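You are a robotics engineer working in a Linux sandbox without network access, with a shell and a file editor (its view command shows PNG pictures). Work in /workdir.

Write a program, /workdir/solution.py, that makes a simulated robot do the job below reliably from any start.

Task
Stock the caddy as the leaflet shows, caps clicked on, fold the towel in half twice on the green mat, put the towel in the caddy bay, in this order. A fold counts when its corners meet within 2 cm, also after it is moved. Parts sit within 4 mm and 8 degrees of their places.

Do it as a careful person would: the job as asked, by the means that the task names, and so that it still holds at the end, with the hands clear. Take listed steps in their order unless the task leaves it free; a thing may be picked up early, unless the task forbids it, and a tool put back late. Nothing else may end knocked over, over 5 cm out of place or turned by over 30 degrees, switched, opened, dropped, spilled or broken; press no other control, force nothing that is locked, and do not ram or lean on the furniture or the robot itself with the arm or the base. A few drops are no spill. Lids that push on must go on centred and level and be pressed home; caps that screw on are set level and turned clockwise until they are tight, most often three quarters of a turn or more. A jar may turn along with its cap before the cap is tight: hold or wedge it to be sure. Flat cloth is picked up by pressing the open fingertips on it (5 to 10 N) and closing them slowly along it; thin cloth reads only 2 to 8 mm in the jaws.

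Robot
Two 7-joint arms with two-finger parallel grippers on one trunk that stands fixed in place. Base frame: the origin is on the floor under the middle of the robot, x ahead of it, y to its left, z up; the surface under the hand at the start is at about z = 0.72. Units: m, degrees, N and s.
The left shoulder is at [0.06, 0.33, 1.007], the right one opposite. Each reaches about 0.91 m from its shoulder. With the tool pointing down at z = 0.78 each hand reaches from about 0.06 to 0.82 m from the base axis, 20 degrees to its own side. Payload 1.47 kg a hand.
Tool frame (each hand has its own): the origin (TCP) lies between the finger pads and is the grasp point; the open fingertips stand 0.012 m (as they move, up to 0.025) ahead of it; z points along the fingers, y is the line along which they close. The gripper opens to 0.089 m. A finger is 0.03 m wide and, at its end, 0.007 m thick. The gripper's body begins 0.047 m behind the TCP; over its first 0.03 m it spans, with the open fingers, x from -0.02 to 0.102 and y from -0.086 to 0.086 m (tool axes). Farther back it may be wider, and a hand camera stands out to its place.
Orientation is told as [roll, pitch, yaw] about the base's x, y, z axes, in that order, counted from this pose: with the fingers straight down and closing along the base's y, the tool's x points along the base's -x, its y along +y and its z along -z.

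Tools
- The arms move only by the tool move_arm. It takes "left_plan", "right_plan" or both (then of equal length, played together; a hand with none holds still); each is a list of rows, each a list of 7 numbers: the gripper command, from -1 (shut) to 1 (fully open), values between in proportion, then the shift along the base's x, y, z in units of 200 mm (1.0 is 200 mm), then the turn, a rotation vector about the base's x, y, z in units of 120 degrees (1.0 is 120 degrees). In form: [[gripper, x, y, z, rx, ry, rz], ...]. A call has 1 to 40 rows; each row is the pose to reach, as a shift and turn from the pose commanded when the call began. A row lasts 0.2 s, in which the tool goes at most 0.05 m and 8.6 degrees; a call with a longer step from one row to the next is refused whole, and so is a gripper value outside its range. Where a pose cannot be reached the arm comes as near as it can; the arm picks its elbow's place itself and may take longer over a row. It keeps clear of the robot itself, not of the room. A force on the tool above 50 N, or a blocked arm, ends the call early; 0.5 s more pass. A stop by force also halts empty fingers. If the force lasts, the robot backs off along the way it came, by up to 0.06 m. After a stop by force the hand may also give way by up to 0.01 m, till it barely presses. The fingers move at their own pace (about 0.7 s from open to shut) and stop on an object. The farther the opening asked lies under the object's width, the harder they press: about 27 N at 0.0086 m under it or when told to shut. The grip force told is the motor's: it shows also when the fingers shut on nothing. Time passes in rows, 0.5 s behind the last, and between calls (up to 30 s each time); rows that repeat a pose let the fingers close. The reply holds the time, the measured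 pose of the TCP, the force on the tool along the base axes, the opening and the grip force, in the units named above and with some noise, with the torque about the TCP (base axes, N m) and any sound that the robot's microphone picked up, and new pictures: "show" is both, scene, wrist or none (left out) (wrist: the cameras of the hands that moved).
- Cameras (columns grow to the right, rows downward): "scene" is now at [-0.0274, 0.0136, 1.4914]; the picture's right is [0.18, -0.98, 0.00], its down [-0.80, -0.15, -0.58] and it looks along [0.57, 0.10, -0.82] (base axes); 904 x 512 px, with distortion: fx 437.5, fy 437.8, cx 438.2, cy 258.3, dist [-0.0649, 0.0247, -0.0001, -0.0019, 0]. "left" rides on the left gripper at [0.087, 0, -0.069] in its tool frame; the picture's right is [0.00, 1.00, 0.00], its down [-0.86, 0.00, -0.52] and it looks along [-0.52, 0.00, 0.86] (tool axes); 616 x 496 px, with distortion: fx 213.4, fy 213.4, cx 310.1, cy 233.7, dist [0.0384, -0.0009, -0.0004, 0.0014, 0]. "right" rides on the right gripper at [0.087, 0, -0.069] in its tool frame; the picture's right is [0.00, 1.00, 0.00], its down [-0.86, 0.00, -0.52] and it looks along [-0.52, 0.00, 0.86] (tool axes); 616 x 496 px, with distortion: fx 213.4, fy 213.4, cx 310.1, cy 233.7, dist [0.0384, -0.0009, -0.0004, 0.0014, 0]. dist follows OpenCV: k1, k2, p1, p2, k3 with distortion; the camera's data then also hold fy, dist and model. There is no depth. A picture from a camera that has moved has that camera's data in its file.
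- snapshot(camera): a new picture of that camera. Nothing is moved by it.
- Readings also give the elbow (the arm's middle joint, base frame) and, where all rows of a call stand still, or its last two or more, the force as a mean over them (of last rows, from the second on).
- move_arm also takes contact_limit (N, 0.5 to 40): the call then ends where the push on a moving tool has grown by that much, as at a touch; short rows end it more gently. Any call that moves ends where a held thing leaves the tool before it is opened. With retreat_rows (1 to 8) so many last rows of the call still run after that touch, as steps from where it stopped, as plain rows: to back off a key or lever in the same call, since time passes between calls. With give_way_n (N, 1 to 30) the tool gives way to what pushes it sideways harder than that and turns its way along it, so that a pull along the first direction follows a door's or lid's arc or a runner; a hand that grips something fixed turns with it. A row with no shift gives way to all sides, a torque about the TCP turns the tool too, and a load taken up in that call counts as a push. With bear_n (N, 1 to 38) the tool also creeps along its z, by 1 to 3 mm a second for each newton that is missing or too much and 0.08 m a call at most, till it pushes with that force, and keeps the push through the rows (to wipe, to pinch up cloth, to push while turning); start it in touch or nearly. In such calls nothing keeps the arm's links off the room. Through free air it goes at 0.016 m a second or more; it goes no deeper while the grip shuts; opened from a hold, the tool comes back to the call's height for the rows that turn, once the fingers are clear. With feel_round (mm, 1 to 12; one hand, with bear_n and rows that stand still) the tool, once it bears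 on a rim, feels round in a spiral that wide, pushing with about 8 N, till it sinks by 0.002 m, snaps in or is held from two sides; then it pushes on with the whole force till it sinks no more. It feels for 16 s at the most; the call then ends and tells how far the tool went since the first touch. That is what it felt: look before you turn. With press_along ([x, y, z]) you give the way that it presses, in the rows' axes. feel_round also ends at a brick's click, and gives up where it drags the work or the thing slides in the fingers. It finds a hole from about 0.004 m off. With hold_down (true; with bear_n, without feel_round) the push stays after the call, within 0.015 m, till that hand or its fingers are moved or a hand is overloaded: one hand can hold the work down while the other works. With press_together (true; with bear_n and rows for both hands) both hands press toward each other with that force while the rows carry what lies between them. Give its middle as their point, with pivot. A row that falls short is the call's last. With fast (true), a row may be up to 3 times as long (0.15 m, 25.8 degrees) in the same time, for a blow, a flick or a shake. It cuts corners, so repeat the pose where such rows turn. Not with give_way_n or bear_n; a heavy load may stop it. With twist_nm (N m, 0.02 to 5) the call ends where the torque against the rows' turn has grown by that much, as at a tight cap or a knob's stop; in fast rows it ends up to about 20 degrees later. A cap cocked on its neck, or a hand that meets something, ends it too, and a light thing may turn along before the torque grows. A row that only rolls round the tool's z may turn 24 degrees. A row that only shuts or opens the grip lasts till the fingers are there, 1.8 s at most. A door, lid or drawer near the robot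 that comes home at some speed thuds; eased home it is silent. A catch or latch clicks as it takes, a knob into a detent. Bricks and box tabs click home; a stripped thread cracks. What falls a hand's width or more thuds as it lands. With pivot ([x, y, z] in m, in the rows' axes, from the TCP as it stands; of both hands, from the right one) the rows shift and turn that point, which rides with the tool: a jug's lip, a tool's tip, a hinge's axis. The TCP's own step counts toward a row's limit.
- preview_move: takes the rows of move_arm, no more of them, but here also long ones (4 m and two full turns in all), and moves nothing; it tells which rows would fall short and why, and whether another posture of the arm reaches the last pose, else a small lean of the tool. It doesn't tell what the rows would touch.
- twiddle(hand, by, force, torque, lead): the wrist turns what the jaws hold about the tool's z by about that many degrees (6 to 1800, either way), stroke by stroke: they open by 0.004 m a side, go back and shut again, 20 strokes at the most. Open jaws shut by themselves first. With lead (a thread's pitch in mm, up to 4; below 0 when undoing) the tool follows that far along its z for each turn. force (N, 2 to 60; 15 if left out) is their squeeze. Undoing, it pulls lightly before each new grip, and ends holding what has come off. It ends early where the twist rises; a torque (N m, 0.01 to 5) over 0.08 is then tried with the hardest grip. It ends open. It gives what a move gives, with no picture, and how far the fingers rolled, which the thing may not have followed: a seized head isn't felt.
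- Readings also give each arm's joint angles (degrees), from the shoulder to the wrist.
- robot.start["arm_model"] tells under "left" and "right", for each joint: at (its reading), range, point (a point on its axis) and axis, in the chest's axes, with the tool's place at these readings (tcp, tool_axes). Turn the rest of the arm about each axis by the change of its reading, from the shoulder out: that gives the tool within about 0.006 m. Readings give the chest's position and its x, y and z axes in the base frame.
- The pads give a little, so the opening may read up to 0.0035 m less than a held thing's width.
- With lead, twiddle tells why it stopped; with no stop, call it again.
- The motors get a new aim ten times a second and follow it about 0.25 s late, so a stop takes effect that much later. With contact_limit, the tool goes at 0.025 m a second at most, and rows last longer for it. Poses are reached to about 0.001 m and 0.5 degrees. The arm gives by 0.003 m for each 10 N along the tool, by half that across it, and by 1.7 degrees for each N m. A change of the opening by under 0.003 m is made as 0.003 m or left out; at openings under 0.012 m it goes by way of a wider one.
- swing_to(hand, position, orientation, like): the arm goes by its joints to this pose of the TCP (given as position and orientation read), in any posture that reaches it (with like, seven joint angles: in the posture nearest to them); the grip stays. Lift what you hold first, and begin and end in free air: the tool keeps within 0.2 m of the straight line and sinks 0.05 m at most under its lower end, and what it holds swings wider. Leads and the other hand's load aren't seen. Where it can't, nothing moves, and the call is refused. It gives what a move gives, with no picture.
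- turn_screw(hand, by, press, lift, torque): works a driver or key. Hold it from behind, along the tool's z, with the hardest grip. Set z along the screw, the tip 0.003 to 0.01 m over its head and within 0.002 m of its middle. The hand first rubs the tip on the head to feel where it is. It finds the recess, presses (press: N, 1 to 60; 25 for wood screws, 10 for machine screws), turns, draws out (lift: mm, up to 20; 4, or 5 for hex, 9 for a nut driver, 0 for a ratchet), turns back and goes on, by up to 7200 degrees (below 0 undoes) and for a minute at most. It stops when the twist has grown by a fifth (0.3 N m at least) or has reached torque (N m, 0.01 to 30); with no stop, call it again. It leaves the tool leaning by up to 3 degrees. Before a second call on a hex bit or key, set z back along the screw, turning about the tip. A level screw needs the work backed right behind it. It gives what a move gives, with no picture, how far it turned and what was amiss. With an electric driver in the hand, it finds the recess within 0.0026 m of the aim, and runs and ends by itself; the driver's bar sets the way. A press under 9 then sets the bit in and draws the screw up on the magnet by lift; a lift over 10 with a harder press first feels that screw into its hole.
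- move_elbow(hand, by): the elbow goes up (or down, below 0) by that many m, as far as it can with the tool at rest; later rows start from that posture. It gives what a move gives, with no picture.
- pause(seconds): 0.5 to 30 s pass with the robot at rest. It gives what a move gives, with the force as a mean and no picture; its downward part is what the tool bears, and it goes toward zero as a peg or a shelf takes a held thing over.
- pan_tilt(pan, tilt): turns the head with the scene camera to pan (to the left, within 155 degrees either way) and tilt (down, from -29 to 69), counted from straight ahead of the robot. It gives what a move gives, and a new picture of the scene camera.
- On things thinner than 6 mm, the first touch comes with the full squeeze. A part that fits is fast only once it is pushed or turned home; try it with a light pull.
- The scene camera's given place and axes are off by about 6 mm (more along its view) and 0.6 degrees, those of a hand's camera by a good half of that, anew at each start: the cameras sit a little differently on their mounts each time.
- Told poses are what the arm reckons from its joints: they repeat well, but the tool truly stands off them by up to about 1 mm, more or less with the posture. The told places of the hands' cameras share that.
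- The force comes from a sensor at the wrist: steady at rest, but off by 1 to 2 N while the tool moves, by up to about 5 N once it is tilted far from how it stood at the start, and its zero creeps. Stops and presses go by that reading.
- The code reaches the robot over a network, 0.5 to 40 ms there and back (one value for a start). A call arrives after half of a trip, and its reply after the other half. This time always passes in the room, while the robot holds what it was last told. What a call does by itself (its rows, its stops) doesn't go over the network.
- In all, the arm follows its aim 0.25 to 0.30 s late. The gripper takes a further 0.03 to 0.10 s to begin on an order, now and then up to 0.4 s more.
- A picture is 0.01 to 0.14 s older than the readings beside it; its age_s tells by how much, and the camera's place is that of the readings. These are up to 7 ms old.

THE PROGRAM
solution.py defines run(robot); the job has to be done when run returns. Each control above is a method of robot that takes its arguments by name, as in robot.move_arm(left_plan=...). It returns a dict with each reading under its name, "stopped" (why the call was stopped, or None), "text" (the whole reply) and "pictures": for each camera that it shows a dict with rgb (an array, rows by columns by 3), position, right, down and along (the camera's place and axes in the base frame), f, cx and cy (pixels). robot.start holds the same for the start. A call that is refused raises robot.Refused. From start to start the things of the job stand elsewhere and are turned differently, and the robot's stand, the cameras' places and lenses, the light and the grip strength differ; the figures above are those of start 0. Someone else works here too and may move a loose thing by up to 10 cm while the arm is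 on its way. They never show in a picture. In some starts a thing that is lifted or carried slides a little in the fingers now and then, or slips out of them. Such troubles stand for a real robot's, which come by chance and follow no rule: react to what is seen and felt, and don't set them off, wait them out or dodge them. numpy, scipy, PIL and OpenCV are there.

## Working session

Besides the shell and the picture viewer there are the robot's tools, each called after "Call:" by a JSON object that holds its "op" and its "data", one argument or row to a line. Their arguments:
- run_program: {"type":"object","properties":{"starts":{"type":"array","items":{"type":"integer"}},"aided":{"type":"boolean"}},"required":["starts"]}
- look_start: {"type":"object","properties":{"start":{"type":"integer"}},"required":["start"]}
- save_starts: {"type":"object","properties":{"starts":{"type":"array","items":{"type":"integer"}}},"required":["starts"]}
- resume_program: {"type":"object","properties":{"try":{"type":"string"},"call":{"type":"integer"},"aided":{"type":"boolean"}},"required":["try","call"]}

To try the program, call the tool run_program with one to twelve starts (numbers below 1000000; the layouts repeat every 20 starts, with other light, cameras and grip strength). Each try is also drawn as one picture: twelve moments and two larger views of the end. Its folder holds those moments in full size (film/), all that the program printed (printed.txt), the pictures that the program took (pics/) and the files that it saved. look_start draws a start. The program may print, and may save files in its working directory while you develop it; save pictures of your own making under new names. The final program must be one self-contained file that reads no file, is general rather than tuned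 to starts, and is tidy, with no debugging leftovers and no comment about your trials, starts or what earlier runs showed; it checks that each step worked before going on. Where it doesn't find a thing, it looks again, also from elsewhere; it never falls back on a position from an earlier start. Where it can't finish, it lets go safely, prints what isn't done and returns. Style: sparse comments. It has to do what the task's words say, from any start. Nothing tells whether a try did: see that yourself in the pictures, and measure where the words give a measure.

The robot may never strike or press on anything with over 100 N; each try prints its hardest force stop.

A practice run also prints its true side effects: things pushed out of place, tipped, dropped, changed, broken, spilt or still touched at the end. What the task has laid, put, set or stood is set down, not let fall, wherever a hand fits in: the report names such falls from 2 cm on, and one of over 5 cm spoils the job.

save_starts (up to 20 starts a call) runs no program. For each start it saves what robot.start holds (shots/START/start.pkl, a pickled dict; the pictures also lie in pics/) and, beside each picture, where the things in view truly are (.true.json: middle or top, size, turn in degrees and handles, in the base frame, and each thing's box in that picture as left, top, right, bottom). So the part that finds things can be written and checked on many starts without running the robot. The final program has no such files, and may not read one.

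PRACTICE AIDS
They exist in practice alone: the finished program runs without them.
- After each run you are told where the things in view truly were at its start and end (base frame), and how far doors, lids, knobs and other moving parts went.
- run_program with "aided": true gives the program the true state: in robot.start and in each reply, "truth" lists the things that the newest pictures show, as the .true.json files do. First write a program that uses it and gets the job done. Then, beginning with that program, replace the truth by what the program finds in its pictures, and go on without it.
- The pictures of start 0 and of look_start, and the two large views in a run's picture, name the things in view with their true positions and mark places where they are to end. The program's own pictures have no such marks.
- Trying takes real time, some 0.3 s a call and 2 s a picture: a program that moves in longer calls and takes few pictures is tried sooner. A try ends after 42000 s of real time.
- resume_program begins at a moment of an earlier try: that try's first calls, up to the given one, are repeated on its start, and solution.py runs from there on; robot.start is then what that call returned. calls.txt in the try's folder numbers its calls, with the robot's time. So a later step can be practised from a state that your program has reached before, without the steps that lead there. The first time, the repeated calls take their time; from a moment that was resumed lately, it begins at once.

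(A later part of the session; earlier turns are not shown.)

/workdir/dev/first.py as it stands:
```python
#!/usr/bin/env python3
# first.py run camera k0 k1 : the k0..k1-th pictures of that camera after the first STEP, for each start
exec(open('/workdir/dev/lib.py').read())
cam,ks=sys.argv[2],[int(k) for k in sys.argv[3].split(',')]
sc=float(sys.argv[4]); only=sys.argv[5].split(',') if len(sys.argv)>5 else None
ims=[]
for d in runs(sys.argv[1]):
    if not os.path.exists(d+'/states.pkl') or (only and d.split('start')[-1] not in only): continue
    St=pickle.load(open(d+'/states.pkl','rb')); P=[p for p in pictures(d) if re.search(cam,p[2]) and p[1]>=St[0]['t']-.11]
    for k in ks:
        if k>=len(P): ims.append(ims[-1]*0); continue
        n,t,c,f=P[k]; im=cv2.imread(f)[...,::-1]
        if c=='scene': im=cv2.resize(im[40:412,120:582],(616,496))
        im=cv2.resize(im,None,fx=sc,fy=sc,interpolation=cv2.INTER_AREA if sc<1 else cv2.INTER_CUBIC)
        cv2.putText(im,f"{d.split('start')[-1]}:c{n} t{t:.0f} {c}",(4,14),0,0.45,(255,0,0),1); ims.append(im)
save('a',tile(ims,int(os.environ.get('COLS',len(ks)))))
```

Call:
{"op": "run_program", "data": {
  "starts": [140,141,142,143,144,145,146,147,148,150,151,155],
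  "aided": true
}}

```text
start 140: the program ran to its end; ended at 845 s after 441 calls; force stops 0; side effects: none; picture: runs/033_start140/film.png
truly, at the start (base frame, m): cleaning caddy middle [0.64, -0.042, 0.738], turned -91.0 degrees; air duster can middle [0.457, 0.109, 0.8], turned -141.0 degrees; wipes pot middle [0.469, -0.127, 0.761], turned 5.0 degrees; blue spray bottle middle [0.367, 0.034, 0.772], turned 158.0 degrees; green spray bottle middle [0.481, 0.011, 0.772], turned -17.0 degrees; swab tube middle [0.387, 0.1, 0.759], turned 162.0 degrees; keyboard brush middle [0.346, -0.156, 0.76], turned -71.0 degrees; label remover bottle middle [0.323, 0.108, 0.757], turned -101.0 degrees; blue spray cap middle [0.344, -0.104, 0.733], turned 50.0 degrees; green spray cap middle [0.372, -0.278, 0.733], turned -128.0 degrees; red spray cap middle [0.436, -0.066, 0.733], turned -24.0 degrees; teal pot lid middle [0.407, -0.209, 0.728], turned 98.0 degrees; towel middle [0.52, 0.37, 0.741], its own corners [[0.562, 0.406, 0.723], [0.575, 0.302, 0.741], [0.547, 0.266, 0.723], [0.405, 0.326, 0.723]], 25% lying open; green mat top [0.56, 0.35, 0.722], turned -90.0 degrees; caddy bay top [0.64, 0.028, 0.725], turned -91.0 degrees
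truly, at the end (base frame, m): cleaning caddy middle [0.64, -0.042, 0.738], turned -91.0 degrees; air duster can middle [0.457, 0.109, 0.8], turned -141.0 degrees; wipes pot middle [0.469, -0.127, 0.761], turned 5.0 degrees; blue spray bottle middle [0.367, 0.034, 0.772], turned 158.0 degrees; green spray bottle middle [0.481, 0.011, 0.772], turned -17.0 degrees; swab tube middle [0.387, 0.1, 0.759], turned 162.0 degrees; keyboard brush middle [0.346, -0.156, 0.76], turned -71.0 degrees; label remover bottle middle [0.323, 0.108, 0.757], turned -101.0 degrees; blue spray cap middle [0.344, -0.104, 0.733], turned 50.0 degrees; green spray cap middle [0.372, -0.278, 0.733], turned -128.0 degrees; red spray cap middle [0.436, -0.066, 0.733], turned -24.0 degrees; teal pot lid middle [0.407, -0.209, 0.728], turned 98.0 degrees; towel middle [0.663, 0.456, 0.749], its own corners [[0.611, 0.469, 0.734], [0.673, 0.473, 0.738], [0.679, 0.524, 0.759], [0.675, 0.445, 0.731]], 15% lying open; green mat top [0.56, 0.35, 0.722], turned -90.0 degrees; caddy bay top [0.64, 0.028, 0.725], turned -91.0 degrees
Looking again: no corner of the towel came free.
Looking again: no corner of the towel came free.
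Looking again: no corner of the towel came free.
Looking again: the towel slipped out.
Looking again: no corner of the towel came free.

start 141: the program ran to its end; ended at 617 s after 345 calls; force stops 0; side effects: none; picture: runs/033_start141/film.png
truly, at the start (base frame, m): cleaning caddy middle [0.688, -0.146, 0.738], turned -92.0 degrees; air duster can middle [0.489, 0.053, 0.8], turned -48.0 degrees; wipes pot middle [0.478, -0.197, 0.761], turned 5.0 degrees; blue spray bottle middle [0.466, -0.106, 0.772], turned 170.0 degrees; green spray bottle middle [0.515, -0.035, 0.772], turned 105.0 degrees; swab tube middle [0.454, -0.033, 0.759], turned -104.0 degrees; keyboard brush middle [0.376, -0.101, 0.76], turned -109.0 degrees; label remover bottle middle [0.381, 0.051, 0.757], turned -56.0 degrees; blue spray cap middle [0.405, -0.231, 0.733], turned 77.0 degrees; green spray cap middle [0.384, -0.161, 0.733], turned -41.0 degrees; red spray cap middle [0.402, -0.306, 0.733], turned -13.0 degrees; teal pot lid middle [0.52, -0.3, 0.728], turned -87.0 degrees; towel middle [0.614, 0.317, 0.738], its own corners [[0.626, 0.364, 0.723], [0.71, 0.255, 0.723], [0.718, 0.245, 0.723], [0.47, 0.278, 0.723]], 31% lying open; green mat top [0.61, 0.3, 0.722], turned -90.0 degrees; caddy bay top [0.69, -0.076, 0.725], turned -92.0 degrees
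truly, at the end (base frame, m): cleaning caddy middle [0.688, -0.146, 0.738], turned -92.0 degrees; air duster can middle [0.489, 0.053, 0.8], turned -48.0 degrees; wipes pot middle [0.478, -0.197, 0.761], turned 5.0 degrees; blue spray bottle middle [0.466, -0.106, 0.772], turned 170.0 degrees; green spray bottle middle [0.515, -0.035, 0.772], turned 105.0 degrees; swab tube middle [0.454, -0.033, 0.759], turned -104.0 degrees; keyboard brush middle [0.376, -0.101, 0.76], turned -109.0 degrees; label remover bottle middle [0.418, 0.072, 0.734], turned -38.0 degrees; blue spray cap middle [0.405, -0.231, 0.733], turned 77.0 degrees; green spray cap middle [0.384, -0.161, 0.733], turned -41.0 degrees; red spray cap middle [0.402, -0.306, 0.733], turned -13.0 degrees; teal pot lid middle [0.52, -0.3, 0.728], turned -87.0 degrees; towel middle [0.711, 0.397, 0.743], its own corners [[0.728, 0.445, 0.761], [0.711, 0.444, 0.751], [0.764, 0.365, 0.723], [0.688, 0.457, 0.735]], 13% lying open; green mat top [0.61, 0.3, 0.722], turned -90.0 degrees; caddy bay top [0.69, -0.076, 0.725], turned -92.0 degrees
Looking again: the towel is not where it was.

start 142: the program ran to its end; ended at 671 s after 357 calls; force stops 0; side effects: none; picture: runs/033_start142/film.png
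truly, at the start (base frame, m): cleaning caddy middle [0.645, -0.17, 0.738], turned -88.0 degrees; air duster can middle [0.42, 0.004, 0.8], turned -12.0 degrees; wipes pot middle [0.436, -0.22, 0.761], turned 5.0 degrees; blue spray bottle middle [0.393, -0.152, 0.772], turned -2.0 degrees; green spray bottle middle [0.479, -0.127, 0.772], turned -2.0 degrees; swab tube middle [0.351, -0.301, 0.759], turned 92.0 degrees; keyboard brush middle [0.384, -0.356, 0.76], turned -135.0 degrees; label remover bottle middle [0.39, -0.065, 0.757], turned 38.0 degrees; blue spray cap middle [0.34, -0.101, 0.733], turned 177.0 degrees; green spray cap middle [0.37, -0.242, 0.733], turned -146.0 degrees; red spray cap middle [0.327, -0.353, 0.733], turned -12.0 degrees; teal pot lid middle [0.472, -0.326, 0.728], turned -70.0 degrees; towel middle [0.505, 0.295, 0.74], its own corners [[0.535, 0.346, 0.723], [0.598, 0.261, 0.76], [0.581, 0.204, 0.723], [0.371, 0.29, 0.723]], 30% lying open; green mat top [0.56, 0.25, 0.722], turned -90.0 degrees; caddy bay top [0.643, -0.1, 0.725], turned -88.0 degrees
truly, at the end (base frame, m): cleaning caddy middle [0.645, -0.17, 0.738], turned -88.0 degrees; air duster can middle [0.42, 0.004, 0.8], turned -12.0 degrees; wipes pot middle [0.436, -0.22, 0.761], turned 5.0 degrees; blue spray bottle middle [0.393, -0.152, 0.772], turned -2.0 degrees; green spray bottle middle [0.479, -0.127, 0.772], turned -2.0 degrees; swab tube middle [0.351, -0.301, 0.759], turned 92.0 degrees; keyboard brush middle [0.384, -0.356, 0.76], turned -135.0 degrees; label remover bottle middle [0.39, -0.065, 0.757], turned 38.0 degrees; blue spray cap middle [0.34, -0.101, 0.733], turned 177.0 degrees; green spray cap middle [0.37, -0.242, 0.733], turned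 -146.0 degrees; red spray cap middle [0.327, -0.353, 0.733], turned -12.0 degrees; teal pot lid middle [0.472, -0.326, 0.728], turned -70.0 degrees; towel middle [0.662, 0.343, 0.742], its own corners [[0.649, 0.304, 0.726], [0.561, 0.349, 0.723], [0.699, 0.406, 0.763], [0.64, 0.431, 0.726]], 20% lying open; green mat top [0.56, 0.25, 0.722], turned -90.0 degrees; caddy bay top [0.643, -0.1, 0.725], turned -88.0 degrees
Looking again: no corner of the towel came free.
Looking again: no corner of the towel came free.
Looking again: the towel is not where it was.
Looking again: the towel is not where it was.

start 143: the program ran to its end; ended at 718 s after 392 calls; force stops 0; side effects: none; picture: runs/033_start143/film.png
truly, at the start (base frame, m): cleaning caddy middle [0.641, -0.196, 0.738], turned -93.0 degrees; air duster can middle [0.468, -0.001, 0.8], turned 73.0 degrees; wipes pot middle [0.439, -0.258, 0.761], turned 18.0 degrees; blue spray bottle middle [0.473, -0.161, 0.772], turned -34.0 degrees; green spray bottle middle [0.407, -0.075, 0.772], turned 11.0 degrees; swab tube middle [0.347, -0.109, 0.759], turned -91.0 degrees; keyboard brush middle [0.395, -0.354, 0.76], turned -154.0 degrees; label remover bottle middle [0.465, -0.101, 0.757], turned 14.0 degrees; blue spray cap middle [0.333, -0.241, 0.733], turned 173.0 degrees; green spray cap middle [0.455, -0.341, 0.733], turned 17.0 degrees; red spray cap middle [0.407, -0.164, 0.733], turned -59.0 degrees; teal pot lid middle [0.332, -0.345, 0.728], turned -174.0 degrees; towel middle [0.565, 0.224, 0.74], its own corners [[0.59, 0.273, 0.723], [0.652, 0.198, 0.754], [0.633, 0.128, 0.723], [0.428, 0.217, 0.723]], 29% lying open; green mat top [0.56, 0.25, 0.722],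 turned -90.0 degrees; caddy bay top [0.645, -0.126, 0.725], turned -93.0 degrees
truly, at the end (base frame, m): cleaning caddy middle [0.641, -0.196, 0.738], turned -93.0 degrees; air duster can middle [0.468, 0.0, 0.801], turned 74.0 degrees; wipes pot middle [0.439, -0.258, 0.761], turned 18.0 degrees; blue spray bottle middle [0.473, -0.161, 0.772], turned -34.0 degrees; green spray bottle middle [0.407, -0.075, 0.772], turned 11.0 degrees; swab tube middle [0.347, -0.109, 0.759], turned -91.0 degrees; keyboard brush middle [0.395, -0.354, 0.76], turned -154.0 degrees; label remover bottle middle [0.465, -0.101, 0.757], turned 14.0 degrees; blue spray cap middle [0.333, -0.241, 0.733], turned 173.0 degrees; green spray cap middle [0.455, -0.341, 0.733], turned 17.0 degrees; red spray cap middle [0.407, -0.164, 0.733], turned -59.0 degrees; teal pot lid middle [0.332, -0.345, 0.728], turned -174.0 degrees; towel middle [0.647, 0.361, 0.744], its own corners [[0.702, 0.388, 0.723], [0.64, 0.389, 0.723], [0.617, 0.336, 0.723], [0.68, 0.324, 0.726]], 13% lying open; green mat top [0.56, 0.25, 0.722], turned -90.0 degrees; caddy bay top [0.645, -0.126, 0.725], turned -93.0 degrees
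Looking again: no corner of the towel came free.
Looking again: no corner of the towel came free.

start 144: the program ran to its end; ended at 648 s after 370 calls; force stops 0; side effects: none; picture: runs/033_start144/film.png
truly, at the start (base frame, m): cleaning caddy middle [0.712, -0.107, 0.738], turned -90.0 degrees; air duster can middle [0.504, 0.025, 0.8], turned -10.0 degrees; wipes pot middle [0.51, -0.196, 0.761], turned 1.0 degrees; blue spray bottle middle [0.426, -0.161, 0.772], turned 122.0 degrees; green spray bottle middle [0.491, -0.116, 0.772], turned -172.0 degrees; swab tube middle [0.429, 0.027, 0.759], turned 146.0 degrees; keyboard brush middle [0.558, -0.055, 0.76], turned -102.0 degrees; label remover bottle middle [0.433, -0.075, 0.757], turned -59.0 degrees; blue spray cap middle [0.378, 0.045, 0.733], turned -86.0 degrees; green spray cap middle [0.376, -0.075, 0.733], turned 171.0 degrees; red spray cap middle [0.404, -0.221, 0.733], turned 87.0 degrees; teal pot lid middle [0.417, -0.298, 0.728], turned -109.0 degrees; towel middle [0.621, 0.333, 0.74], its own corners [[0.655, 0.371, 0.723], [0.702, 0.286, 0.728], [0.678, 0.247, 0.726], [0.483, 0.344, 0.723]], 30% lying open; green mat top [0.61, 0.3, 0.722], turned -90.0 degrees; caddy bay top [0.712, -0.037, 0.725], turned -90.0 degrees
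truly, at the end (base frame, m): cleaning caddy middle [0.712, -0.107, 0.738], turned -90.0 degrees; air duster can middle [0.504, 0.025, 0.8], turned -10.0 degrees; wipes pot middle [0.51, -0.196, 0.761], turned 1.0 degrees; blue spray bottle middle [0.426, -0.161, 0.772], turned 122.0 degrees; green spray bottle middle [0.491, -0.116, 0.772], turned -172.0 degrees; swab tube middle [0.429, 0.027, 0.759], turned 146.0 degrees; keyboard brush middle [0.558, -0.055, 0.76], turned -102.0 degrees; label remover bottle middle [0.433, -0.075, 0.757], turned -59.0 degrees; blue spray cap middle [0.378, 0.045, 0.733], turned -86.0 degrees; green spray cap middle [0.376, -0.075, 0.733], turned 171.0 degrees; red spray cap middle [0.404, -0.221, 0.733], turned 87.0 degrees; teal pot lid middle [0.417, -0.298, 0.728], turned -109.0 degrees; towel middle [0.709, 0.395, 0.742], its own corners [[0.68, 0.399, 0.723], [0.665, 0.422, 0.723], [0.653, 0.444, 0.744], [0.766, 0.436, 0.723]], 16% lying open; green mat top [0.61, 0.3, 0.722], turned -90.0 degrees; caddy bay top [0.712, -0.037, 0.725], turned -90.0 degrees
Looking again: a hand did not get there.
Looking again: no corner of the towel came free.
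Looking again: no corner of the towel came free.

start 145: the program ran to its end; ended at 274 s after 155 calls; force stops 0; side effects: none; picture: runs/033_start145/film.png
truly, at the start (base frame, m): cleaning caddy middle [0.7, -0.185, 0.738], turned -89.0 degrees; air duster can middle [0.458, -0.03, 0.8], turned -7.0 degrees; wipes pot middle [0.449, -0.215, 0.761], turned -173.0 degrees; blue spray bottle middle [0.54, -0.165, 0.772], turned -4.0 degrees; green spray bottle middle [0.473, -0.101, 0.772], turned 92.0 degrees; swab tube middle [0.428, -0.155, 0.759], turned -88.0 degrees; keyboard brush middle [0.49, -0.297, 0.76], turned 47.0 degrees; label remover bottle middle [0.39, -0.03, 0.757], turned 13.0 degrees; blue spray cap middle [0.523, -0.03, 0.733], turned -146.0 degrees; green spray cap middle [0.517, -0.238, 0.733], turned 106.0 degrees; red spray cap middle [0.408, -0.314, 0.733], turned -41.0 degrees; teal pot lid middle [0.49, -0.371, 0.728], turned 178.0 degrees; towel middle [0.615, 0.231, 0.74], its own corners [[0.645, 0.286, 0.723], [0.687, 0.172, 0.748], [0.696, 0.148, 0.723], [0.453, 0.239, 0.723]], 32% lying open; green mat top [0.61, 0.25, 0.722], turned -90.0 degrees; caddy bay top [0.699, -0.115, 0.725], turned -89.0 degrees
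truly, at the end (base frame, m): cleaning caddy middle [0.7, -0.185, 0.738], turned -89.0 degrees; air duster can middle [0.457, -0.029, 0.801], turned -11.0 degrees; wipes pot middle [0.449, -0.215, 0.761], turned -173.0 degrees; blue spray bottle middle [0.54, -0.165, 0.772], turned -4.0 degrees; green spray bottle middle [0.473, -0.101, 0.772], turned 92.0 degrees; swab tube middle [0.428, -0.155, 0.759], turned -88.0 degrees; keyboard brush middle [0.49, -0.297, 0.76], turned 47.0 degrees; label remover bottle middle [0.39, -0.03, 0.757], turned 13.0 degrees; green spray cap middle [0.517, -0.238, 0.733], turned 106.0 degrees; red spray cap middle [0.408, -0.314, 0.733], turned -41.0 degrees; teal pot lid middle [0.49, -0.371, 0.728], turned 178.0 degrees; towel middle [0.555, 0.251, 0.724], its own corners [[0.704, 0.175, 0.725], [0.542, 0.421, 0.723], [0.54, 0.42, 0.725], [0.707, 0.176, 0.728]], 51% lying open; green mat top [0.61, 0.25, 0.722], turned -90.0 degrees; caddy bay top [0.699, -0.115, 0.725], turned -89.0 degrees
Looking again: a hand did not get there.
Looking again: a hand did not get there.
Looking again: a hand did not get there.

start 146: the program ran to its end; ended at 814 s after 422 calls; force stops 0; side effects: none; picture: runs/033_start146/film.png
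truly, at the start (base frame, m): cleaning caddy middle [0.735, -0.253, 0.738], turned -86.0 degrees; air duster can middle [0.465, -0.09, 0.8], turned 73.0 degrees; wipes pot middle [0.559, -0.374, 0.761], turned -7.0 degrees; blue spray bottle middle [0.554, -0.262, 0.772], turned -156.0 degrees; green spray bottle middle [0.55, -0.121, 0.772], turned -168.0 degrees; swab tube middle [0.481, -0.354, 0.759], turned -14.0 degrees; keyboard brush middle [0.423, -0.185, 0.76], turned -38.0 degrees; label remover bottle middle [0.487, -0.176, 0.757], turned -178.0 degrees; blue spray cap middle [0.555, -0.185, 0.733], turned 131.0 degrees; green spray cap middle [0.489, -0.267, 0.733], turned -48.0 degrees; red spray cap middle [0.447, -0.414, 0.733], turned -52.0 degrees; teal pot lid middle [0.557, -0.458, 0.728], turned -10.0 degrees; towel middle [0.629, 0.098, 0.74], its own corners [[0.65, 0.141, 0.723], [0.716, 0.068, 0.752], [0.704, 0.002, 0.723], [0.507, 0.107, 0.723]], 29% lying open; green mat top [0.66, 0.15, 0.722], turned -90.0 degrees; caddy bay top [0.73, -0.183, 0.725], turned -86.0 degrees
truly, at the end (base frame, m): cleaning caddy middle [0.735, -0.253, 0.738], turned -86.0 degrees; air duster can middle [0.52, -0.014, 0.748], turned 140.0 degrees; wipes pot middle [0.559, -0.374, 0.761], turned -7.0 degrees; blue spray bottle middle [0.554, -0.262, 0.772], turned -156.0 degrees; green spray bottle middle [0.55, -0.121, 0.772], turned -168.0 degrees; swab tube middle [0.481, -0.354, 0.759], turned -14.0 degrees; keyboard brush middle [0.423, -0.185, 0.76], turned -38.0 degrees; label remover bottle middle [0.487, -0.176, 0.757], turned -178.0 degrees; blue spray cap middle [0.555, -0.185, 0.733], turned 131.0 degrees; green spray cap middle [0.489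, -0.267, 0.733], turned -48.0 degrees; red spray cap middle [0.447, -0.414, 0.733], turned -52.0 degrees; teal pot lid middle [0.557, -0.458, 0.728], turned -10.0 degrees; towel middle [0.764, 0.271, 0.743], its own corners [[0.735, 0.249, 0.737], [0.757, 0.305, 0.747], [0.8, 0.286, 0.723], [0.793, 0.216, 0.723]], 17% lying open; green mat top [0.66, 0.15, 0.722], turned -90.0 degrees; caddy bay top [0.73, -0.183, 0.725], turned -86.0 degrees
Looking again: no corner of the towel came free.
Looking again: no corner of the towel came free.
Looking again: the towel is not where it was.
Looking again: no corner of the towel came free.
Looking again: no corner of the towel came free.

start 147: the program ran to its end; ended at 644 s after 339 calls; force stops 0; side effects: none; picture: runs/033_start147/film.png
truly, at the start (base frame, m): cleaning caddy middle [0.694, -0.186, 0.738], turned -93.0 degrees; air duster can middle [0.514, -0.045, 0.8], turned -14.0 degrees; wipes pot middle [0.498, -0.289, 0.761], turned -5.0 degrees; blue spray bottle middle [0.427, -0.218, 0.772], turned 80.0 degrees; green spray bottle middle [0.452, -0.132, 0.772], turned 78.0 degrees; swab tube middle [0.519, -0.204, 0.759], turned 115.0 degrees; keyboard brush middle [0.381, -0.153, 0.76], turned -125.0 degrees; label remover bottle middle [0.42, 0.007, 0.757], turned 17.0 degrees; blue spray cap middle [0.43, -0.053, 0.733], turned -65.0 degrees; green spray cap middle [0.379, -0.075, 0.733], turned 72.0 degrees; red spray cap middle [0.4, -0.333, 0.733], turned -71.0 degrees; teal pot lid middle [0.5, -0.373, 0.728], turned 121.0 degrees; towel middle [0.593, 0.273, 0.74], its own corners [[0.629, 0.301, 0.723], [0.66, 0.211, 0.732], [0.618, 0.168, 0.723], [0.485,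 0.355, 0.723]], 29% lying open; green mat top [0.61, 0.25, 0.722], turned -90.0 degrees; caddy bay top [0.698, -0.116, 0.725], turned -93.0 degrees
truly, at the end (base frame, m): cleaning caddy middle [0.694, -0.186, 0.738], turned -93.0 degrees; air duster can middle [0.514, -0.045, 0.8], turned -14.0 degrees; wipes pot middle [0.498, -0.289, 0.761], turned -5.0 degrees; blue spray bottle middle [0.427, -0.218, 0.772], turned 80.0 degrees; green spray bottle middle [0.452, -0.132, 0.772], turned 78.0 degrees; swab tube middle [0.519, -0.204, 0.759], turned 115.0 degrees; keyboard brush middle [0.381, -0.153, 0.76], turned -125.0 degrees; label remover bottle middle [0.484, 0.009, 0.734], turned 139.0 degrees; blue spray cap middle [0.43, -0.053, 0.733], turned -65.0 degrees; green spray cap middle [0.379, -0.075, 0.733], turned 72.0 degrees; red spray cap middle [0.4, -0.333, 0.733], turned -71.0 degrees; teal pot lid middle [0.5, -0.373, 0.728], turned 121.0 degrees; towel middle [0.689, 0.381, 0.744], its own corners [[0.695, 0.322, 0.723], [0.686, 0.468, 0.734], [0.729, 0.36, 0.745], [0.693, 0.34, 0.745]], 17% lying open; green mat top [0.61, 0.25, 0.722], turned -90.0 degrees; caddy bay top [0.698, -0.116, 0.725], turned -93.0 degrees
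Looking again: the towel is not where it was.
Looking again: no corner of the towel came free.

start 148: the program ran to its end; ended at 514 s after 279 calls; force stops 0; side effects: none; picture: runs/033_start148/film.png
truly, at the start (base frame, m): cleaning caddy middle [0.638, -0.165, 0.738], turned -88.0 degrees; air duster can middle [0.377, 0.002, 0.8], turned 124.0 degrees; wipes pot middle [0.443, -0.32, 0.761], turned -26.0 degrees; blue spray bottle middle [0.433, -0.203, 0.772], turned 13.0 degrees; green spray bottle middle [0.388, -0.142, 0.772], turned -102.0 degrees; swab tube middle [0.328, -0.196, 0.759], turned 0.0 degrees; keyboard brush middle [0.343, -0.383, 0.76], turned -32.0 degrees; label remover bottle middle [0.464, -0.116, 0.757], turned -108.0 degrees; blue spray cap middle [0.468, -0.065, 0.733], turned -107.0 degrees; green spray cap middle [0.326, -0.141, 0.733], turned -110.0 degrees; red spray cap middle [0.469, 0.011, 0.733], turned -165.0 degrees; teal pot lid middle [0.35, -0.312, 0.728], turned -27.0 degrees; towel middle [0.502, 0.231, 0.74], its own corners [[0.535, 0.274, 0.723], [0.56, 0.139, 0.723], [0.549, 0.127, 0.723], [0.354, 0.28, 0.723]], 31% lying open; green mat top [0.56, 0.25, 0.722], turned -90.0 degrees; caddy bay top [0.635, -0.095, 0.725], turned -88.0 degrees
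truly, at the end (base frame, m): cleaning caddy middle [0.638, -0.165, 0.738], turned -88.0 degrees; air duster can middle [0.377, 0.002, 0.8], turned 124.0 degrees; wipes pot middle [0.443, -0.32, 0.761], turned -26.0 degrees; blue spray bottle middle [0.433, -0.203, 0.772], turned 13.0 degrees; green spray bottle middle [0.388, -0.142, 0.772], turned -102.0 degrees; swab tube middle [0.328, -0.196, 0.759], turned 0.0 degrees; keyboard brush middle [0.343, -0.383, 0.76], turned -32.0 degrees; label remover bottle middle [0.464, -0.116, 0.757], turned -108.0 degrees; blue spray cap middle [0.468, -0.065, 0.733], turned -107.0 degrees; green spray cap middle [0.326, -0.141, 0.733], turned -110.0 degrees; red spray cap middle [0.469, 0.011, 0.733], turned -165.0 degrees; teal pot lid middle [0.35, -0.312, 0.728], turned -27.0 degrees; towel middle [0.678, 0.357, 0.742], its own corners [[0.689, 0.334, 0.729], [0.665, 0.332, 0.725], [0.721, 0.419, 0.751], [0.749, 0.346, 0.723]], 17% lying open; green mat top [0.56, 0.25, 0.722], turned -90.0 degrees; caddy bay top [0.635, -0.095, 0.725], turned -88.0 degrees
Looking again: the towel is not where it was.

start 150: the program ran to its end; ended at 612 s after 352 calls; force stops 0; side effects: none; picture: runs/033_start150/film.png
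truly, at the start (base frame, m): cleaning caddy middle [0.755, -0.104, 0.738], turned -89.0 degrees; air duster can middle [0.54, 0.046, 0.8], turned -5.0 degrees; wipes pot middle [0.565, -0.176, 0.761], turned -11.0 degrees; blue spray bottle middle [0.568, -0.1, 0.772], turned -2.0 degrees; green spray bottle middle [0.56, -0.028, 0.772], turned -45.0 degrees; swab tube middle [0.438, -0.042, 0.759], turned 131.0 degrees; keyboard brush middle [0.481, -0.299, 0.76], turned 176.0 degrees; label remover bottle middle [0.469, 0.014, 0.757], turned 67.0 degrees; blue spray cap middle [0.5, -0.192, 0.733], turned 155.0 degrees; green spray cap middle [0.486, -0.122, 0.733], turned -139.0 degrees; red spray cap middle [0.43, -0.222, 0.733], turned -71.0 degrees; teal pot lid middle [0.544, -0.27, 0.728], turned -122.0 degrees; towel middle [0.651, 0.348, 0.741], its own corners [[0.686, 0.389, 0.723], [0.717, 0.287, 0.736], [0.708, 0.254, 0.723], [0.525, 0.357, 0.723]], 28% lying open; green mat top [0.66, 0.3, 0.722], turned -90.0 degrees; caddy bay top [0.753, -0.034, 0.725], turned -89.0 degrees
truly, at the end (base frame, m): cleaning caddy middle [0.755, -0.104, 0.738], turned -89.0 degrees; air duster can middle [0.54, 0.046, 0.801], turned -5.0 degrees; wipes pot middle [0.565, -0.176, 0.761], turned -11.0 degrees; blue spray bottle middle [0.568, -0.1, 0.772], turned -2.0 degrees; green spray bottle middle [0.56, -0.028, 0.772], turned -45.0 degrees; swab tube middle [0.438, -0.042, 0.759], turned 131.0 degrees; keyboard brush middle [0.481, -0.299, 0.76], turned 176.0 degrees; label remover bottle middle [0.469, 0.014, 0.757], turned 67.0 degrees; blue spray cap middle [0.5, -0.192, 0.733], turned 155.0 degrees; green spray cap middle [0.486, -0.122, 0.733],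 turned -139.0 degrees; red spray cap middle [0.43, -0.222, 0.733], turned -71.0 degrees; teal pot lid middle [0.544, -0.27, 0.728], turned -122.0 degrees; towel middle [0.637, 0.304, 0.725], its own corners [[0.428, 0.22, 0.731], [0.515, 0.464, 0.724], [0.823, 0.393, 0.723], [0.763, 0.124, 0.723]], 88% lying open; green mat top [0.66, 0.3, 0.722], turned -90.0 degrees; caddy bay top [0.753, -0.034, 0.725], turned -89.0 degrees
Looking again: the towel is not where it was.

start 151: the program ran to its end; ended at 862 s after 472 calls; force stops 0; side effects: none; picture: runs/033_start151/film.png
truly, at the start (base frame, m): cleaning caddy middle [0.648, -0.208, 0.738], turned -92.0 degrees; air duster can middle [0.444, -0.073, 0.8], turned 5.0 degrees; wipes pot middle [0.465, -0.314, 0.761], turned 143.0 degrees; blue spray bottle middle [0.389, -0.174, 0.772], turned 22.0 degrees; green spray bottle middle [0.466, -0.202, 0.772], turned -15.0 degrees; swab tube middle [0.411, -0.233, 0.759], turned -4.0 degrees; keyboard brush middle [0.387, -0.323, 0.76], turned -53.0 degrees; label remover bottle middle [0.459, -0.138, 0.757], turned -73.0 degrees; blue spray cap middle [0.348, -0.09, 0.733], turned 55.0 degrees; green spray cap middle [0.335, -0.405, 0.733], turned -4.0 degrees; red spray cap middle [0.347, -0.239, 0.733], turned 142.0 degrees; teal pot lid middle [0.43, -0.395, 0.728], turned 97.0 degrees; towel middle [0.527, 0.119, 0.74], its own corners [[0.548, 0.159, 0.723], [0.592, 0.056, 0.742], [0.606, 0.028, 0.729], [0.427, 0.14, 0.723]], 27% lying open; green mat top [0.56, 0.2, 0.722], turned -90.0 degrees; caddy bay top [0.65, -0.138, 0.725], turned -92.0 degrees
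truly, at the end (base frame, m): cleaning caddy middle [0.648, -0.208, 0.738], turned -92.0 degrees; air duster can middle [0.444, -0.073, 0.8], turned 5.0 degrees; wipes pot middle [0.465, -0.314, 0.761], turned 143.0 degrees; blue spray bottle middle [0.389, -0.174, 0.772], turned 22.0 degrees; green spray bottle middle [0.466, -0.202, 0.772], turned -15.0 degrees; swab tube middle [0.411, -0.233, 0.759], turned -4.0 degrees; keyboard brush middle [0.387, -0.323, 0.76], turned -53.0 degrees; label remover bottle middle [0.459, -0.138, 0.757], turned -73.0 degrees; blue spray cap middle [0.348, -0.09, 0.733], turned 55.0 degrees; green spray cap middle [0.335, -0.405, 0.733], turned -4.0 degrees; red spray cap middle [0.347, -0.239, 0.733], turned 142.0 degrees; teal pot lid middle [0.43, -0.395, 0.728], turned 97.0 degrees; towel middle [0.655, 0.301, 0.744], its own corners [[0.634, 0.335, 0.773], [0.677, 0.341, 0.743], [0.663, 0.36, 0.723], [0.63, 0.283, 0.723]], 14% lying open; green mat top [0.56, 0.2, 0.722], turned -90.0 degrees; caddy bay top [0.65, -0.138, 0.725], turned -92.0 degrees
Looking again: no corner of the towel came free.
Looking again: no corner of the towel came free.
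Looking again: no corner of the towel came free.
Looking again: no corner of the towel came free.
Looking again: no corner of the towel came free.

start 155: the program ran to its end; ended at 921 s after 477 calls; force stops 0; side effects: none; picture: runs/033_start155/film.png
truly, at the start (base frame, m): cleaning caddy middle [0.652, -0.126, 0.738], turned -92.0 degrees; air duster can middle [0.465, -0.022, 0.8], turned -8.0 degrees; wipes pot middle [0.413, -0.218, 0.761], turned 5.0 degrees; blue spray bottle middle [0.478, -0.119, 0.772], turned -7.0 degrees; green spray bottle middle [0.485, 0.048, 0.772], turned 103.0 degrees; swab tube middle [0.422, -0.13, 0.759], turned -150.0 degrees; keyboard brush middle [0.372, 0.018, 0.76], turned -93.0 degrees; label remover bottle middle [0.386, -0.075, 0.757], turned -169.0 degrees; blue spray cap middle [0.335, -0.034, 0.733], turned 3.0 degrees; green spray cap middle [0.365, -0.155, 0.733], turned -125.0 degrees; red spray cap middle [0.341, -0.326, 0.733], turned -68.0 degrees; teal pot lid middle [0.42, -0.298, 0.728], turned 41.0 degrees; towel middle [0.565, 0.335, 0.741], its own corners [[0.599, 0.368, 0.723], [0.631, 0.27, 0.746], [0.583, 0.212, 0.723], [0.521, 0.313, 0.761]], 25% lying open; green mat top [0.56, 0.3, 0.722], turned -90.0 degrees; caddy bay top [0.655, -0.056, 0.725], turned -92.0 degrees
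truly, at the end (base frame, m): cleaning caddy middle [0.652, -0.126, 0.738], turned -92.0 degrees; air duster can middle [0.465, -0.022, 0.8], turned -8.0 degrees; wipes pot middle [0.413, -0.218, 0.761], turned 5.0 degrees; blue spray bottle middle [0.478, -0.119, 0.772], turned -7.0 degrees; green spray bottle middle [0.485, 0.048, 0.772], turned 103.0 degrees; swab tube middle [0.422, -0.13, 0.759], turned -150.0 degrees; keyboard brush middle [0.372, 0.018, 0.76], turned -93.0 degrees; label remover bottle middle [0.386, -0.075, 0.757], turned -169.0 degrees; blue spray cap middle [0.335, -0.034, 0.733], turned 3.0 degrees; green spray cap middle [0.365, -0.155, 0.733], turned -125.0 degrees; red spray cap middle [0.341, -0.326, 0.733], turned -68.0 degrees; teal pot lid middle [0.42, -0.298, 0.728], turned 41.0 degrees; towel middle [0.657, 0.417, 0.747], its own corners [[0.632, 0.343, 0.723], [0.689, 0.486, 0.729], [0.609, 0.389, 0.732], [0.724, 0.405, 0.725]], 15% lying open; green mat top [0.56, 0.3, 0.722], turned -90.0 degrees; caddy bay top [0.655, -0.056, 0.725], turned -92.0 degrees
Looking again: no corner of the towel came free.
Looking again: no corner of the towel came free.
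Looking again: no corner of the towel came free.
Looking again: no corner of the towel came free.
Looking again: no corner of the towel came free.
```

```bash
cd /workdir; for s in 140 141 143 145 150; do echo "=== $s"; sed -n '/STOCKED/,$p' runs/033_start$s/log.txt | grep -v "^   true\|pinch\|^   towel" | sed 's/from.*true corner/tc/; s/   */ /g; s/quad \[\[.*\]\]/quad/' | head -32| tr '\n' '|' | cut -c1-2300; echo; done; cd dev; COLS=6 python3 first.py 033 scene 1,2,3,4,5,6 0.42 140,141,143,145,150
```

```text
=== 140
STOCKED 24.9|mat [0.5595 0.3502] -0.38 [0.4603 0.4005] {'scene': [-0.0017, -0.0043, -0.0064, -0.0003, -0.0075, 0.0002], 'left': [0.0056, -0.0001, -0.0018, 0.0053, 0.0006, 0.0025], 'right': [-0.0004, 0.0027, 0.0013, -0.0012, 0.0007, -0.0086]}|STEP 55.4 folds 0 smoothed 0| quad sides [0.176 0.137 0.173 0.189] skew 0.058 gaps [0.019 0.008 0.003 0.014] filled 0.960| edge 0.122 [132, 78] area 0.24| scoop left [0.385 0.323] 25 tc 3 at 21 z 0.723| tail 0.357 37| scoop left [0.536 0.446] 7 tc 1 at 2 z 0.728| tail 0.141 34| scoop left [0.62 0.381] 77 tc 3 at 38 z 0.726| tail 0.252 16| scoop left [0.612 0.361] 79 tc 2 at 132 z 0.738| tail 0.152 41|MISSED 226.3 no corner of the towel came free|STEP 231.4 folds 0 smoothed 0| quad sides [0.136 0.153 0.111 0.17 ] skew 0.041 gaps [0.031 0.046 0.017 0.015] filled 0.837| edge 0.118 [115, 133] area 0.15| scoop left [0.643 0.372] 83 tc 2 at 33 z 0.728| tail 0.191 27| scoop left [0.548 0.416] 26 tc 0 at 59 z 0.725| tail 0.173 60| scoop left [0.621 0.395] 63 tc 2 at 34 z 0.727| tail 0.087 50| scoop left [0.578 0.424] 14 tc 3 at 88 z 0.723| tail 0.125 41|MISSED 397.2 no corner of the towel came free|STEP 402.4 folds 0 smoothed 0| quad sides [0.137 0.186 0.104 0.159] skew 0.035 gaps [0.034 0.014 0.038 0.003] filled 0.893| edge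 0.151 [122, 164] area 0.17| scoop left [0.593 0.485] -32 tc 3 at 70 z 0.723| tail 0.097 38| scoop left [0.639 0.366] 65 tc 1 at 50 z 0.723|

=== 141
STOCKED 25.1|mat [0.6099 0.2991] -0.18 [0.4638 0.4033] {'scene': [0.0034, 0.0044, -0.0119, -0.0008, -0.0014, -0.0108], 'left': [0.0009, -0.0003, -0.0082, 0.0037, 0.0012, -0.0002], 'right': [-0.0001, -0.0024, -0.0044, 0.0063, -0.0046, -0.0032]}|STEP 54.0 folds 0 smoothed 0| quad sides [0.169 0.147 0.229 0.205] skew 0.041 gaps [0.019 0.012 0.027 0.027] filled 0.926| edge 0.125 [111, 98] area 0.29| scoop left [0.469 0.274] 1 tc 3 at 4 z 0.723| !! 63.8 ['stopped in row 2 (left hand): the held thing left the tool; the commanded pose is now the measured one'] [[-16, 19, 14, 138, -115, 4, 111]]| ## MOVED remover [0.381, 0.051, 0.757] -> [0.418, 0.072, 0.734] tilt 90 yaw -56.0 -38.0 between 59.1 77.0| tail 0.378 42| scoop left [0.559 0.323] 25 tc 1 at 2 z 0.725| tail 0.357 35| scoop right [0.476 0.199] 34 tc 3 at 4 z 0.723| span 0.42 [0.0024, 0.0024]| seams {'left': 8, 'right': 5} left ['true corner 0 at 4 z 0.724', 'true corner 0 at 5 z 0.724']| scoop left [0.448 0.342] 0 tc 0 at 2 z 0.724| span 0.314 [0.0024, 0.0024]| IRON 0|STEP 180.1 folds 0 smoothed 0| quad sides [0.291 0.328 0.203 0.344] skew 0.029 gaps [0.012 0.001 0.001 0.027] filled 0.963| edge 0.34 [78, 106] area 0.73| scoop left [0.465 0.521] -61 tc 0 at 4 z 0.72| tail 0.376 19| scoop left [0.558 0.331] 37 tc 2 at 2 z 0.726| !! 227.6 ['stopped in row 3 (left hand): the held thing left the tool; the commanded pose is now the measured one'] [[26, 28, -28, 132, -39, 5, 78]]| tail 0.378 29| scoop right [0.408 0.231] 34 tc 0 at 4 z 0.728| span 0.442 [0.0019, 0.0024]| seams {'left': 88, 'right': 18} left ['true corner 1 at 5 z 0.723', 'true corner 3 at 5 z 0.726']| scoop left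 [0.495 0.249] 16 tc 1 at 2 z 0.723| span 0.231 [0.0019, 0.0024]| IRON 0|STEP 304.6 folds 0 smoothed 0|

=== 143
STOCKED 24.2|mat [0.5595 0.2494] -0.33 [0.4595 0.4003] {'scene': [-0.0099, -0.0008, -0.0126, -0.0008, -0.0054, -0.0085], 'left': [0.0008, -0.0011, 0.002, 0.0005, 0.0027, -0.0057], 'right': [0.0003, -0.0023, -0.0015, 0.0055, 0.0092, -0.0085]}|STEP 55.0 folds 0 smoothed 0| quad sides [0.152 0.173 0.216 0.185] skew 0.062 gaps [0.013 0.003 0.04 0.02 ] filled 0.934| edge 0.134 [132, 152] area 0.27| scoop left [0.421 0.212] 3 tc 3 at 9 z 0.723| tail 0.359 57| scoop left [0.537 0.3 ] 74 tc 1 at 0 z 0.723| tail 0.371 52| scoop right [0.409 0.141] 48 tc 3 at 1 z 0.729| span 0.44 [0.0025, 0.002]| seams {'left': 19, 'right': 10} left ['true corner 2 at 3 z 0.723', 'true corner 2 at 4 z 0.723']| scoop left [0.421 0.2 ] 9 tc 2 at 1 z 0.723| span 0.246 [0.0025, 0.002]| IRON 1|STEP 195.7 folds 0 smoothed 0| quad sides [0.323 0.278 0.333 0.291] skew 0.021 gaps [0.008 0.001 0.016 0.005] filled 0.990| edge 0.263 [108, 117] area 0.85| scoop right [0.336 0.173] 25 tc 3 at 3 z 0.731| scoop left [0.404 0.444] -57 tc 2 at 2 z 0.724| span 0.238 [0.0031, 0.0036]| IRON 1|STEP 257.7 folds 0 smoothed 1| quad sides [0.329 0.273 0.32 0.295] skew 0.008 gaps [0.008 0.001 0.008 0.006] filled 0.984| scoop left [0.341 0.16 ] 31 tc 3 at 2 z 0.728| !! 269.6 ['stopped in row 3 (left hand): the held thing left the tool; the commanded pose is now the measured one'] [[21, 5, 11, 156, -74, 24, 133]]| tail 0.345 47| scoop left [0.544 0.294] 68 tc 1 at 2 z 0.731| !! 307.2 ['stopped in row 2 (left hand): the held thing left the tool; the commanded pose is now the measured one'] [[77, 62, -66, 125, 55, 36, 46]]| tail 0.369 63| scoop right [0.487 0.088] 62 tc 3 at 1 z 0.727| !! 332.9 ['stopped in row 2 (right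 hand): the held thing left the tool; the commanded pose is now the measured one'] [[37, 38, 9, 112, 22, 7, -40]]|

=== 145
STOCKED 24.6|mat [0.6098 0.2495] 0.47 [0.4579 0.3978] {'scene': [0.0075, -0.0059, -0.0004, 0.0021, 0.0107, 0.0178], 'left': [0.0013, 0.001, 0.0026, 0.0087, -0.0001, 0.0008], 'right': [0.0014, 0.0014, -0.0053, 0.0004, -0.0091, 0.0092]}|STEP 53.6 folds 0 smoothed 0| quad sides [0.278 0.137 0.212 0.21 ] skew 0.080 gaps [0.018 0.057 0.012 0.037] filled 0.892| edge 0.085 [147, 109] area 0.32| scoop left [0.455 0.236] 4 tc 3 at 4 z 0.723| tail 0.36 38| scoop left [0.565 0.325] 3 tc 1 at 2 z 0.728| tail 0.378 36| scoop right [0.443 0.158] 32 tc 3 at 3 z 0.723| span 0.435 [0.0025, 0.0025]| seams {'left': 15, 'right': 36} right ['true corner 2 at 18 z 0.731', 'true corner 0 at 4 z 0.723']| scoop right [0.461 0.287] 18 tc 0 at 3 z 0.723| span 0.235 [0.0025, 0.0085]| IRON 1|STEP 188.9 folds 0 smoothed 0| quad sides [0.352 0.28 0.334 0.294] skew 0.023 gaps [0.011 0.016 0.012 0.006] filled 0.982| span 0.248 [0.0025, 0.0015]|STEP 223.2 folds 1 smoothed 0| quad sides [0.296 0.169 0.294 0.172] skew 0.001 gaps [0.007 0.008 0.001 0.007] filled 1.013| !! 233.4 ['the right wrist leant on something, up to 51 N', 'hardest press of base, trunk or arm so far: 49 N', 'stopped in row 2 (right hand): the arm was blocked (hand on something outside); the commanded pose is now the measured one'] [[16, 49, -1, 78, -3, 57, 53], [56, 46, -25, 113, -30, -28, 45]]|MISSED 233.4 a hand did not get there|STEP 240.4 folds 1 smoothed 0| quad sides [0.297 0.169 0.293 0.173] skew 0.001 gaps [0.008 0.007 0.001 0.007] filled 1.013| !! 249.2 ['the right wrist leant on something, up to 50 N', 'hardest press of base, trunk or arm so far: 49 N', 'stopped in row 2 (right hand): the arm was blocked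 (hand on something outside); the commanded pose is now the measured one'] [[16, 49, -1, 78, -3, 57, 53], [53, 45, -22, 113, -29, -28, 42]]|MISSED 249.2 a hand did not get there|STEP 257.2 folds 1 smoothed 0| quad sides [0.296 0.169 0.293 0.172] skew 0.000 gaps [0.007 0.007 0.001 0.005] filled 1.016| !! 266.8 ['the right wrist leant on something, up to 75 N', 'hardest press of base, trunk or arm so far: 74 N', 'stopped in row 2 (right hand): the arm was blocked (hand on something outside); the commanded pose is now the measured one'] [[16, 50, -2, 78, -2, 57, 52], [55, 43, -24, 114, -28, -28, 42]]|MISSED 266.8 a han

=== 150
STOCKED 24.5|mat [0.6594 0.3 ] -0.16 [0.4602 0.4004] {'scene': [-0.0082, 0.002, 0.0033, -0.0036, -0.0094, 0.0022], 'left': [-0.0025, 0.0027, 0.005, 0.0008, 0.0009, 0.0046], 'right': [0.0009, 0.0021, 0.0023, 0.0012, -0.0005, -0.0069]}|STEP 53.7 folds 0 smoothed 0| quad sides [0.149 0.165 0.223 0.181] skew 0.043 gaps [0.005 0.003 0.04 0.025] filled 0.934| edge 0.127 [123, 150] area 0.27| scoop left [0.507 0.362] -3 tc 3 at 18 z 0.723| !! 66.2 ['stopped in row 3 (left hand): the held thing left the tool; the commanded pose is now the measured one'] [[-34, 28, 42, 138, 70, -18, -76]]| tail 0.353 28| scoop left [0.625 0.404] 6 tc 1 at 2 z 0.728| tail 0.38 44| scoop right [0.495 0.2 ] 44 tc 3 at 1 z 0.723| span 0.431 [0.0024, 0.0024]| seams {'left': 10, 'right': 14} left ['true corner 2 at 15 z 0.734', 'true corner 0 at 4 z 0.723']| scoop left [0.521 0.311] -25 tc 0 at 8 z 0.723|MISSED 147.2 the towel is not where it was| !! 158.8 ['the right wrist leant on something, up to 40 N', 'stopped in row 8 (right hand): the arm was blocked; the commanded pose is now the measured one'] [[31, 77, 10, 43, -16, 24, -62]]|STEP 167.0 folds 0 smoothed 0| quad sides [0.136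 0.236 0.164 0.172] skew 0.057 gaps [0.006 0.005 0.033 0.036] filled 0.929| edge 0.198 [71, 136] area 0.25| scoop left [0.701 0.349] -67 tc 1 at 4 z 0.734| !! 177.8 ['stopped in row 4 (left hand): the held thing left the tool; the commanded pose is now the measured one'] [[-12, 48, 8, 88, 28, 41, -95]]| tail 0.369 43| scoop left [0.648 0.316] 50 tc 3 at 1 z 0.723| !! 214.8 ['stopped in row 2 (left hand): the held thing left the tool; the commanded pose is now the measured one'] [[42, 46, -39, 110, 14, 20, 52]]| tail 0.373 43| scoop right [0.506 0.199] 43 tc 1 at 1 z 0.723| span 0.436 [0.0024, 0.0024]| seams {'left': 15, 'right': 33} right ['true corner 0 at 7 z 0.726', 'true corner 2 at 4 z 0.723']| scoop right [0.514 0.343] 20 tc 2 at 3 z 0.723| span 0.225 [0.0024, 0.0024]| IRON 0|STEP 296.4 folds 0 smoothed 0|
```

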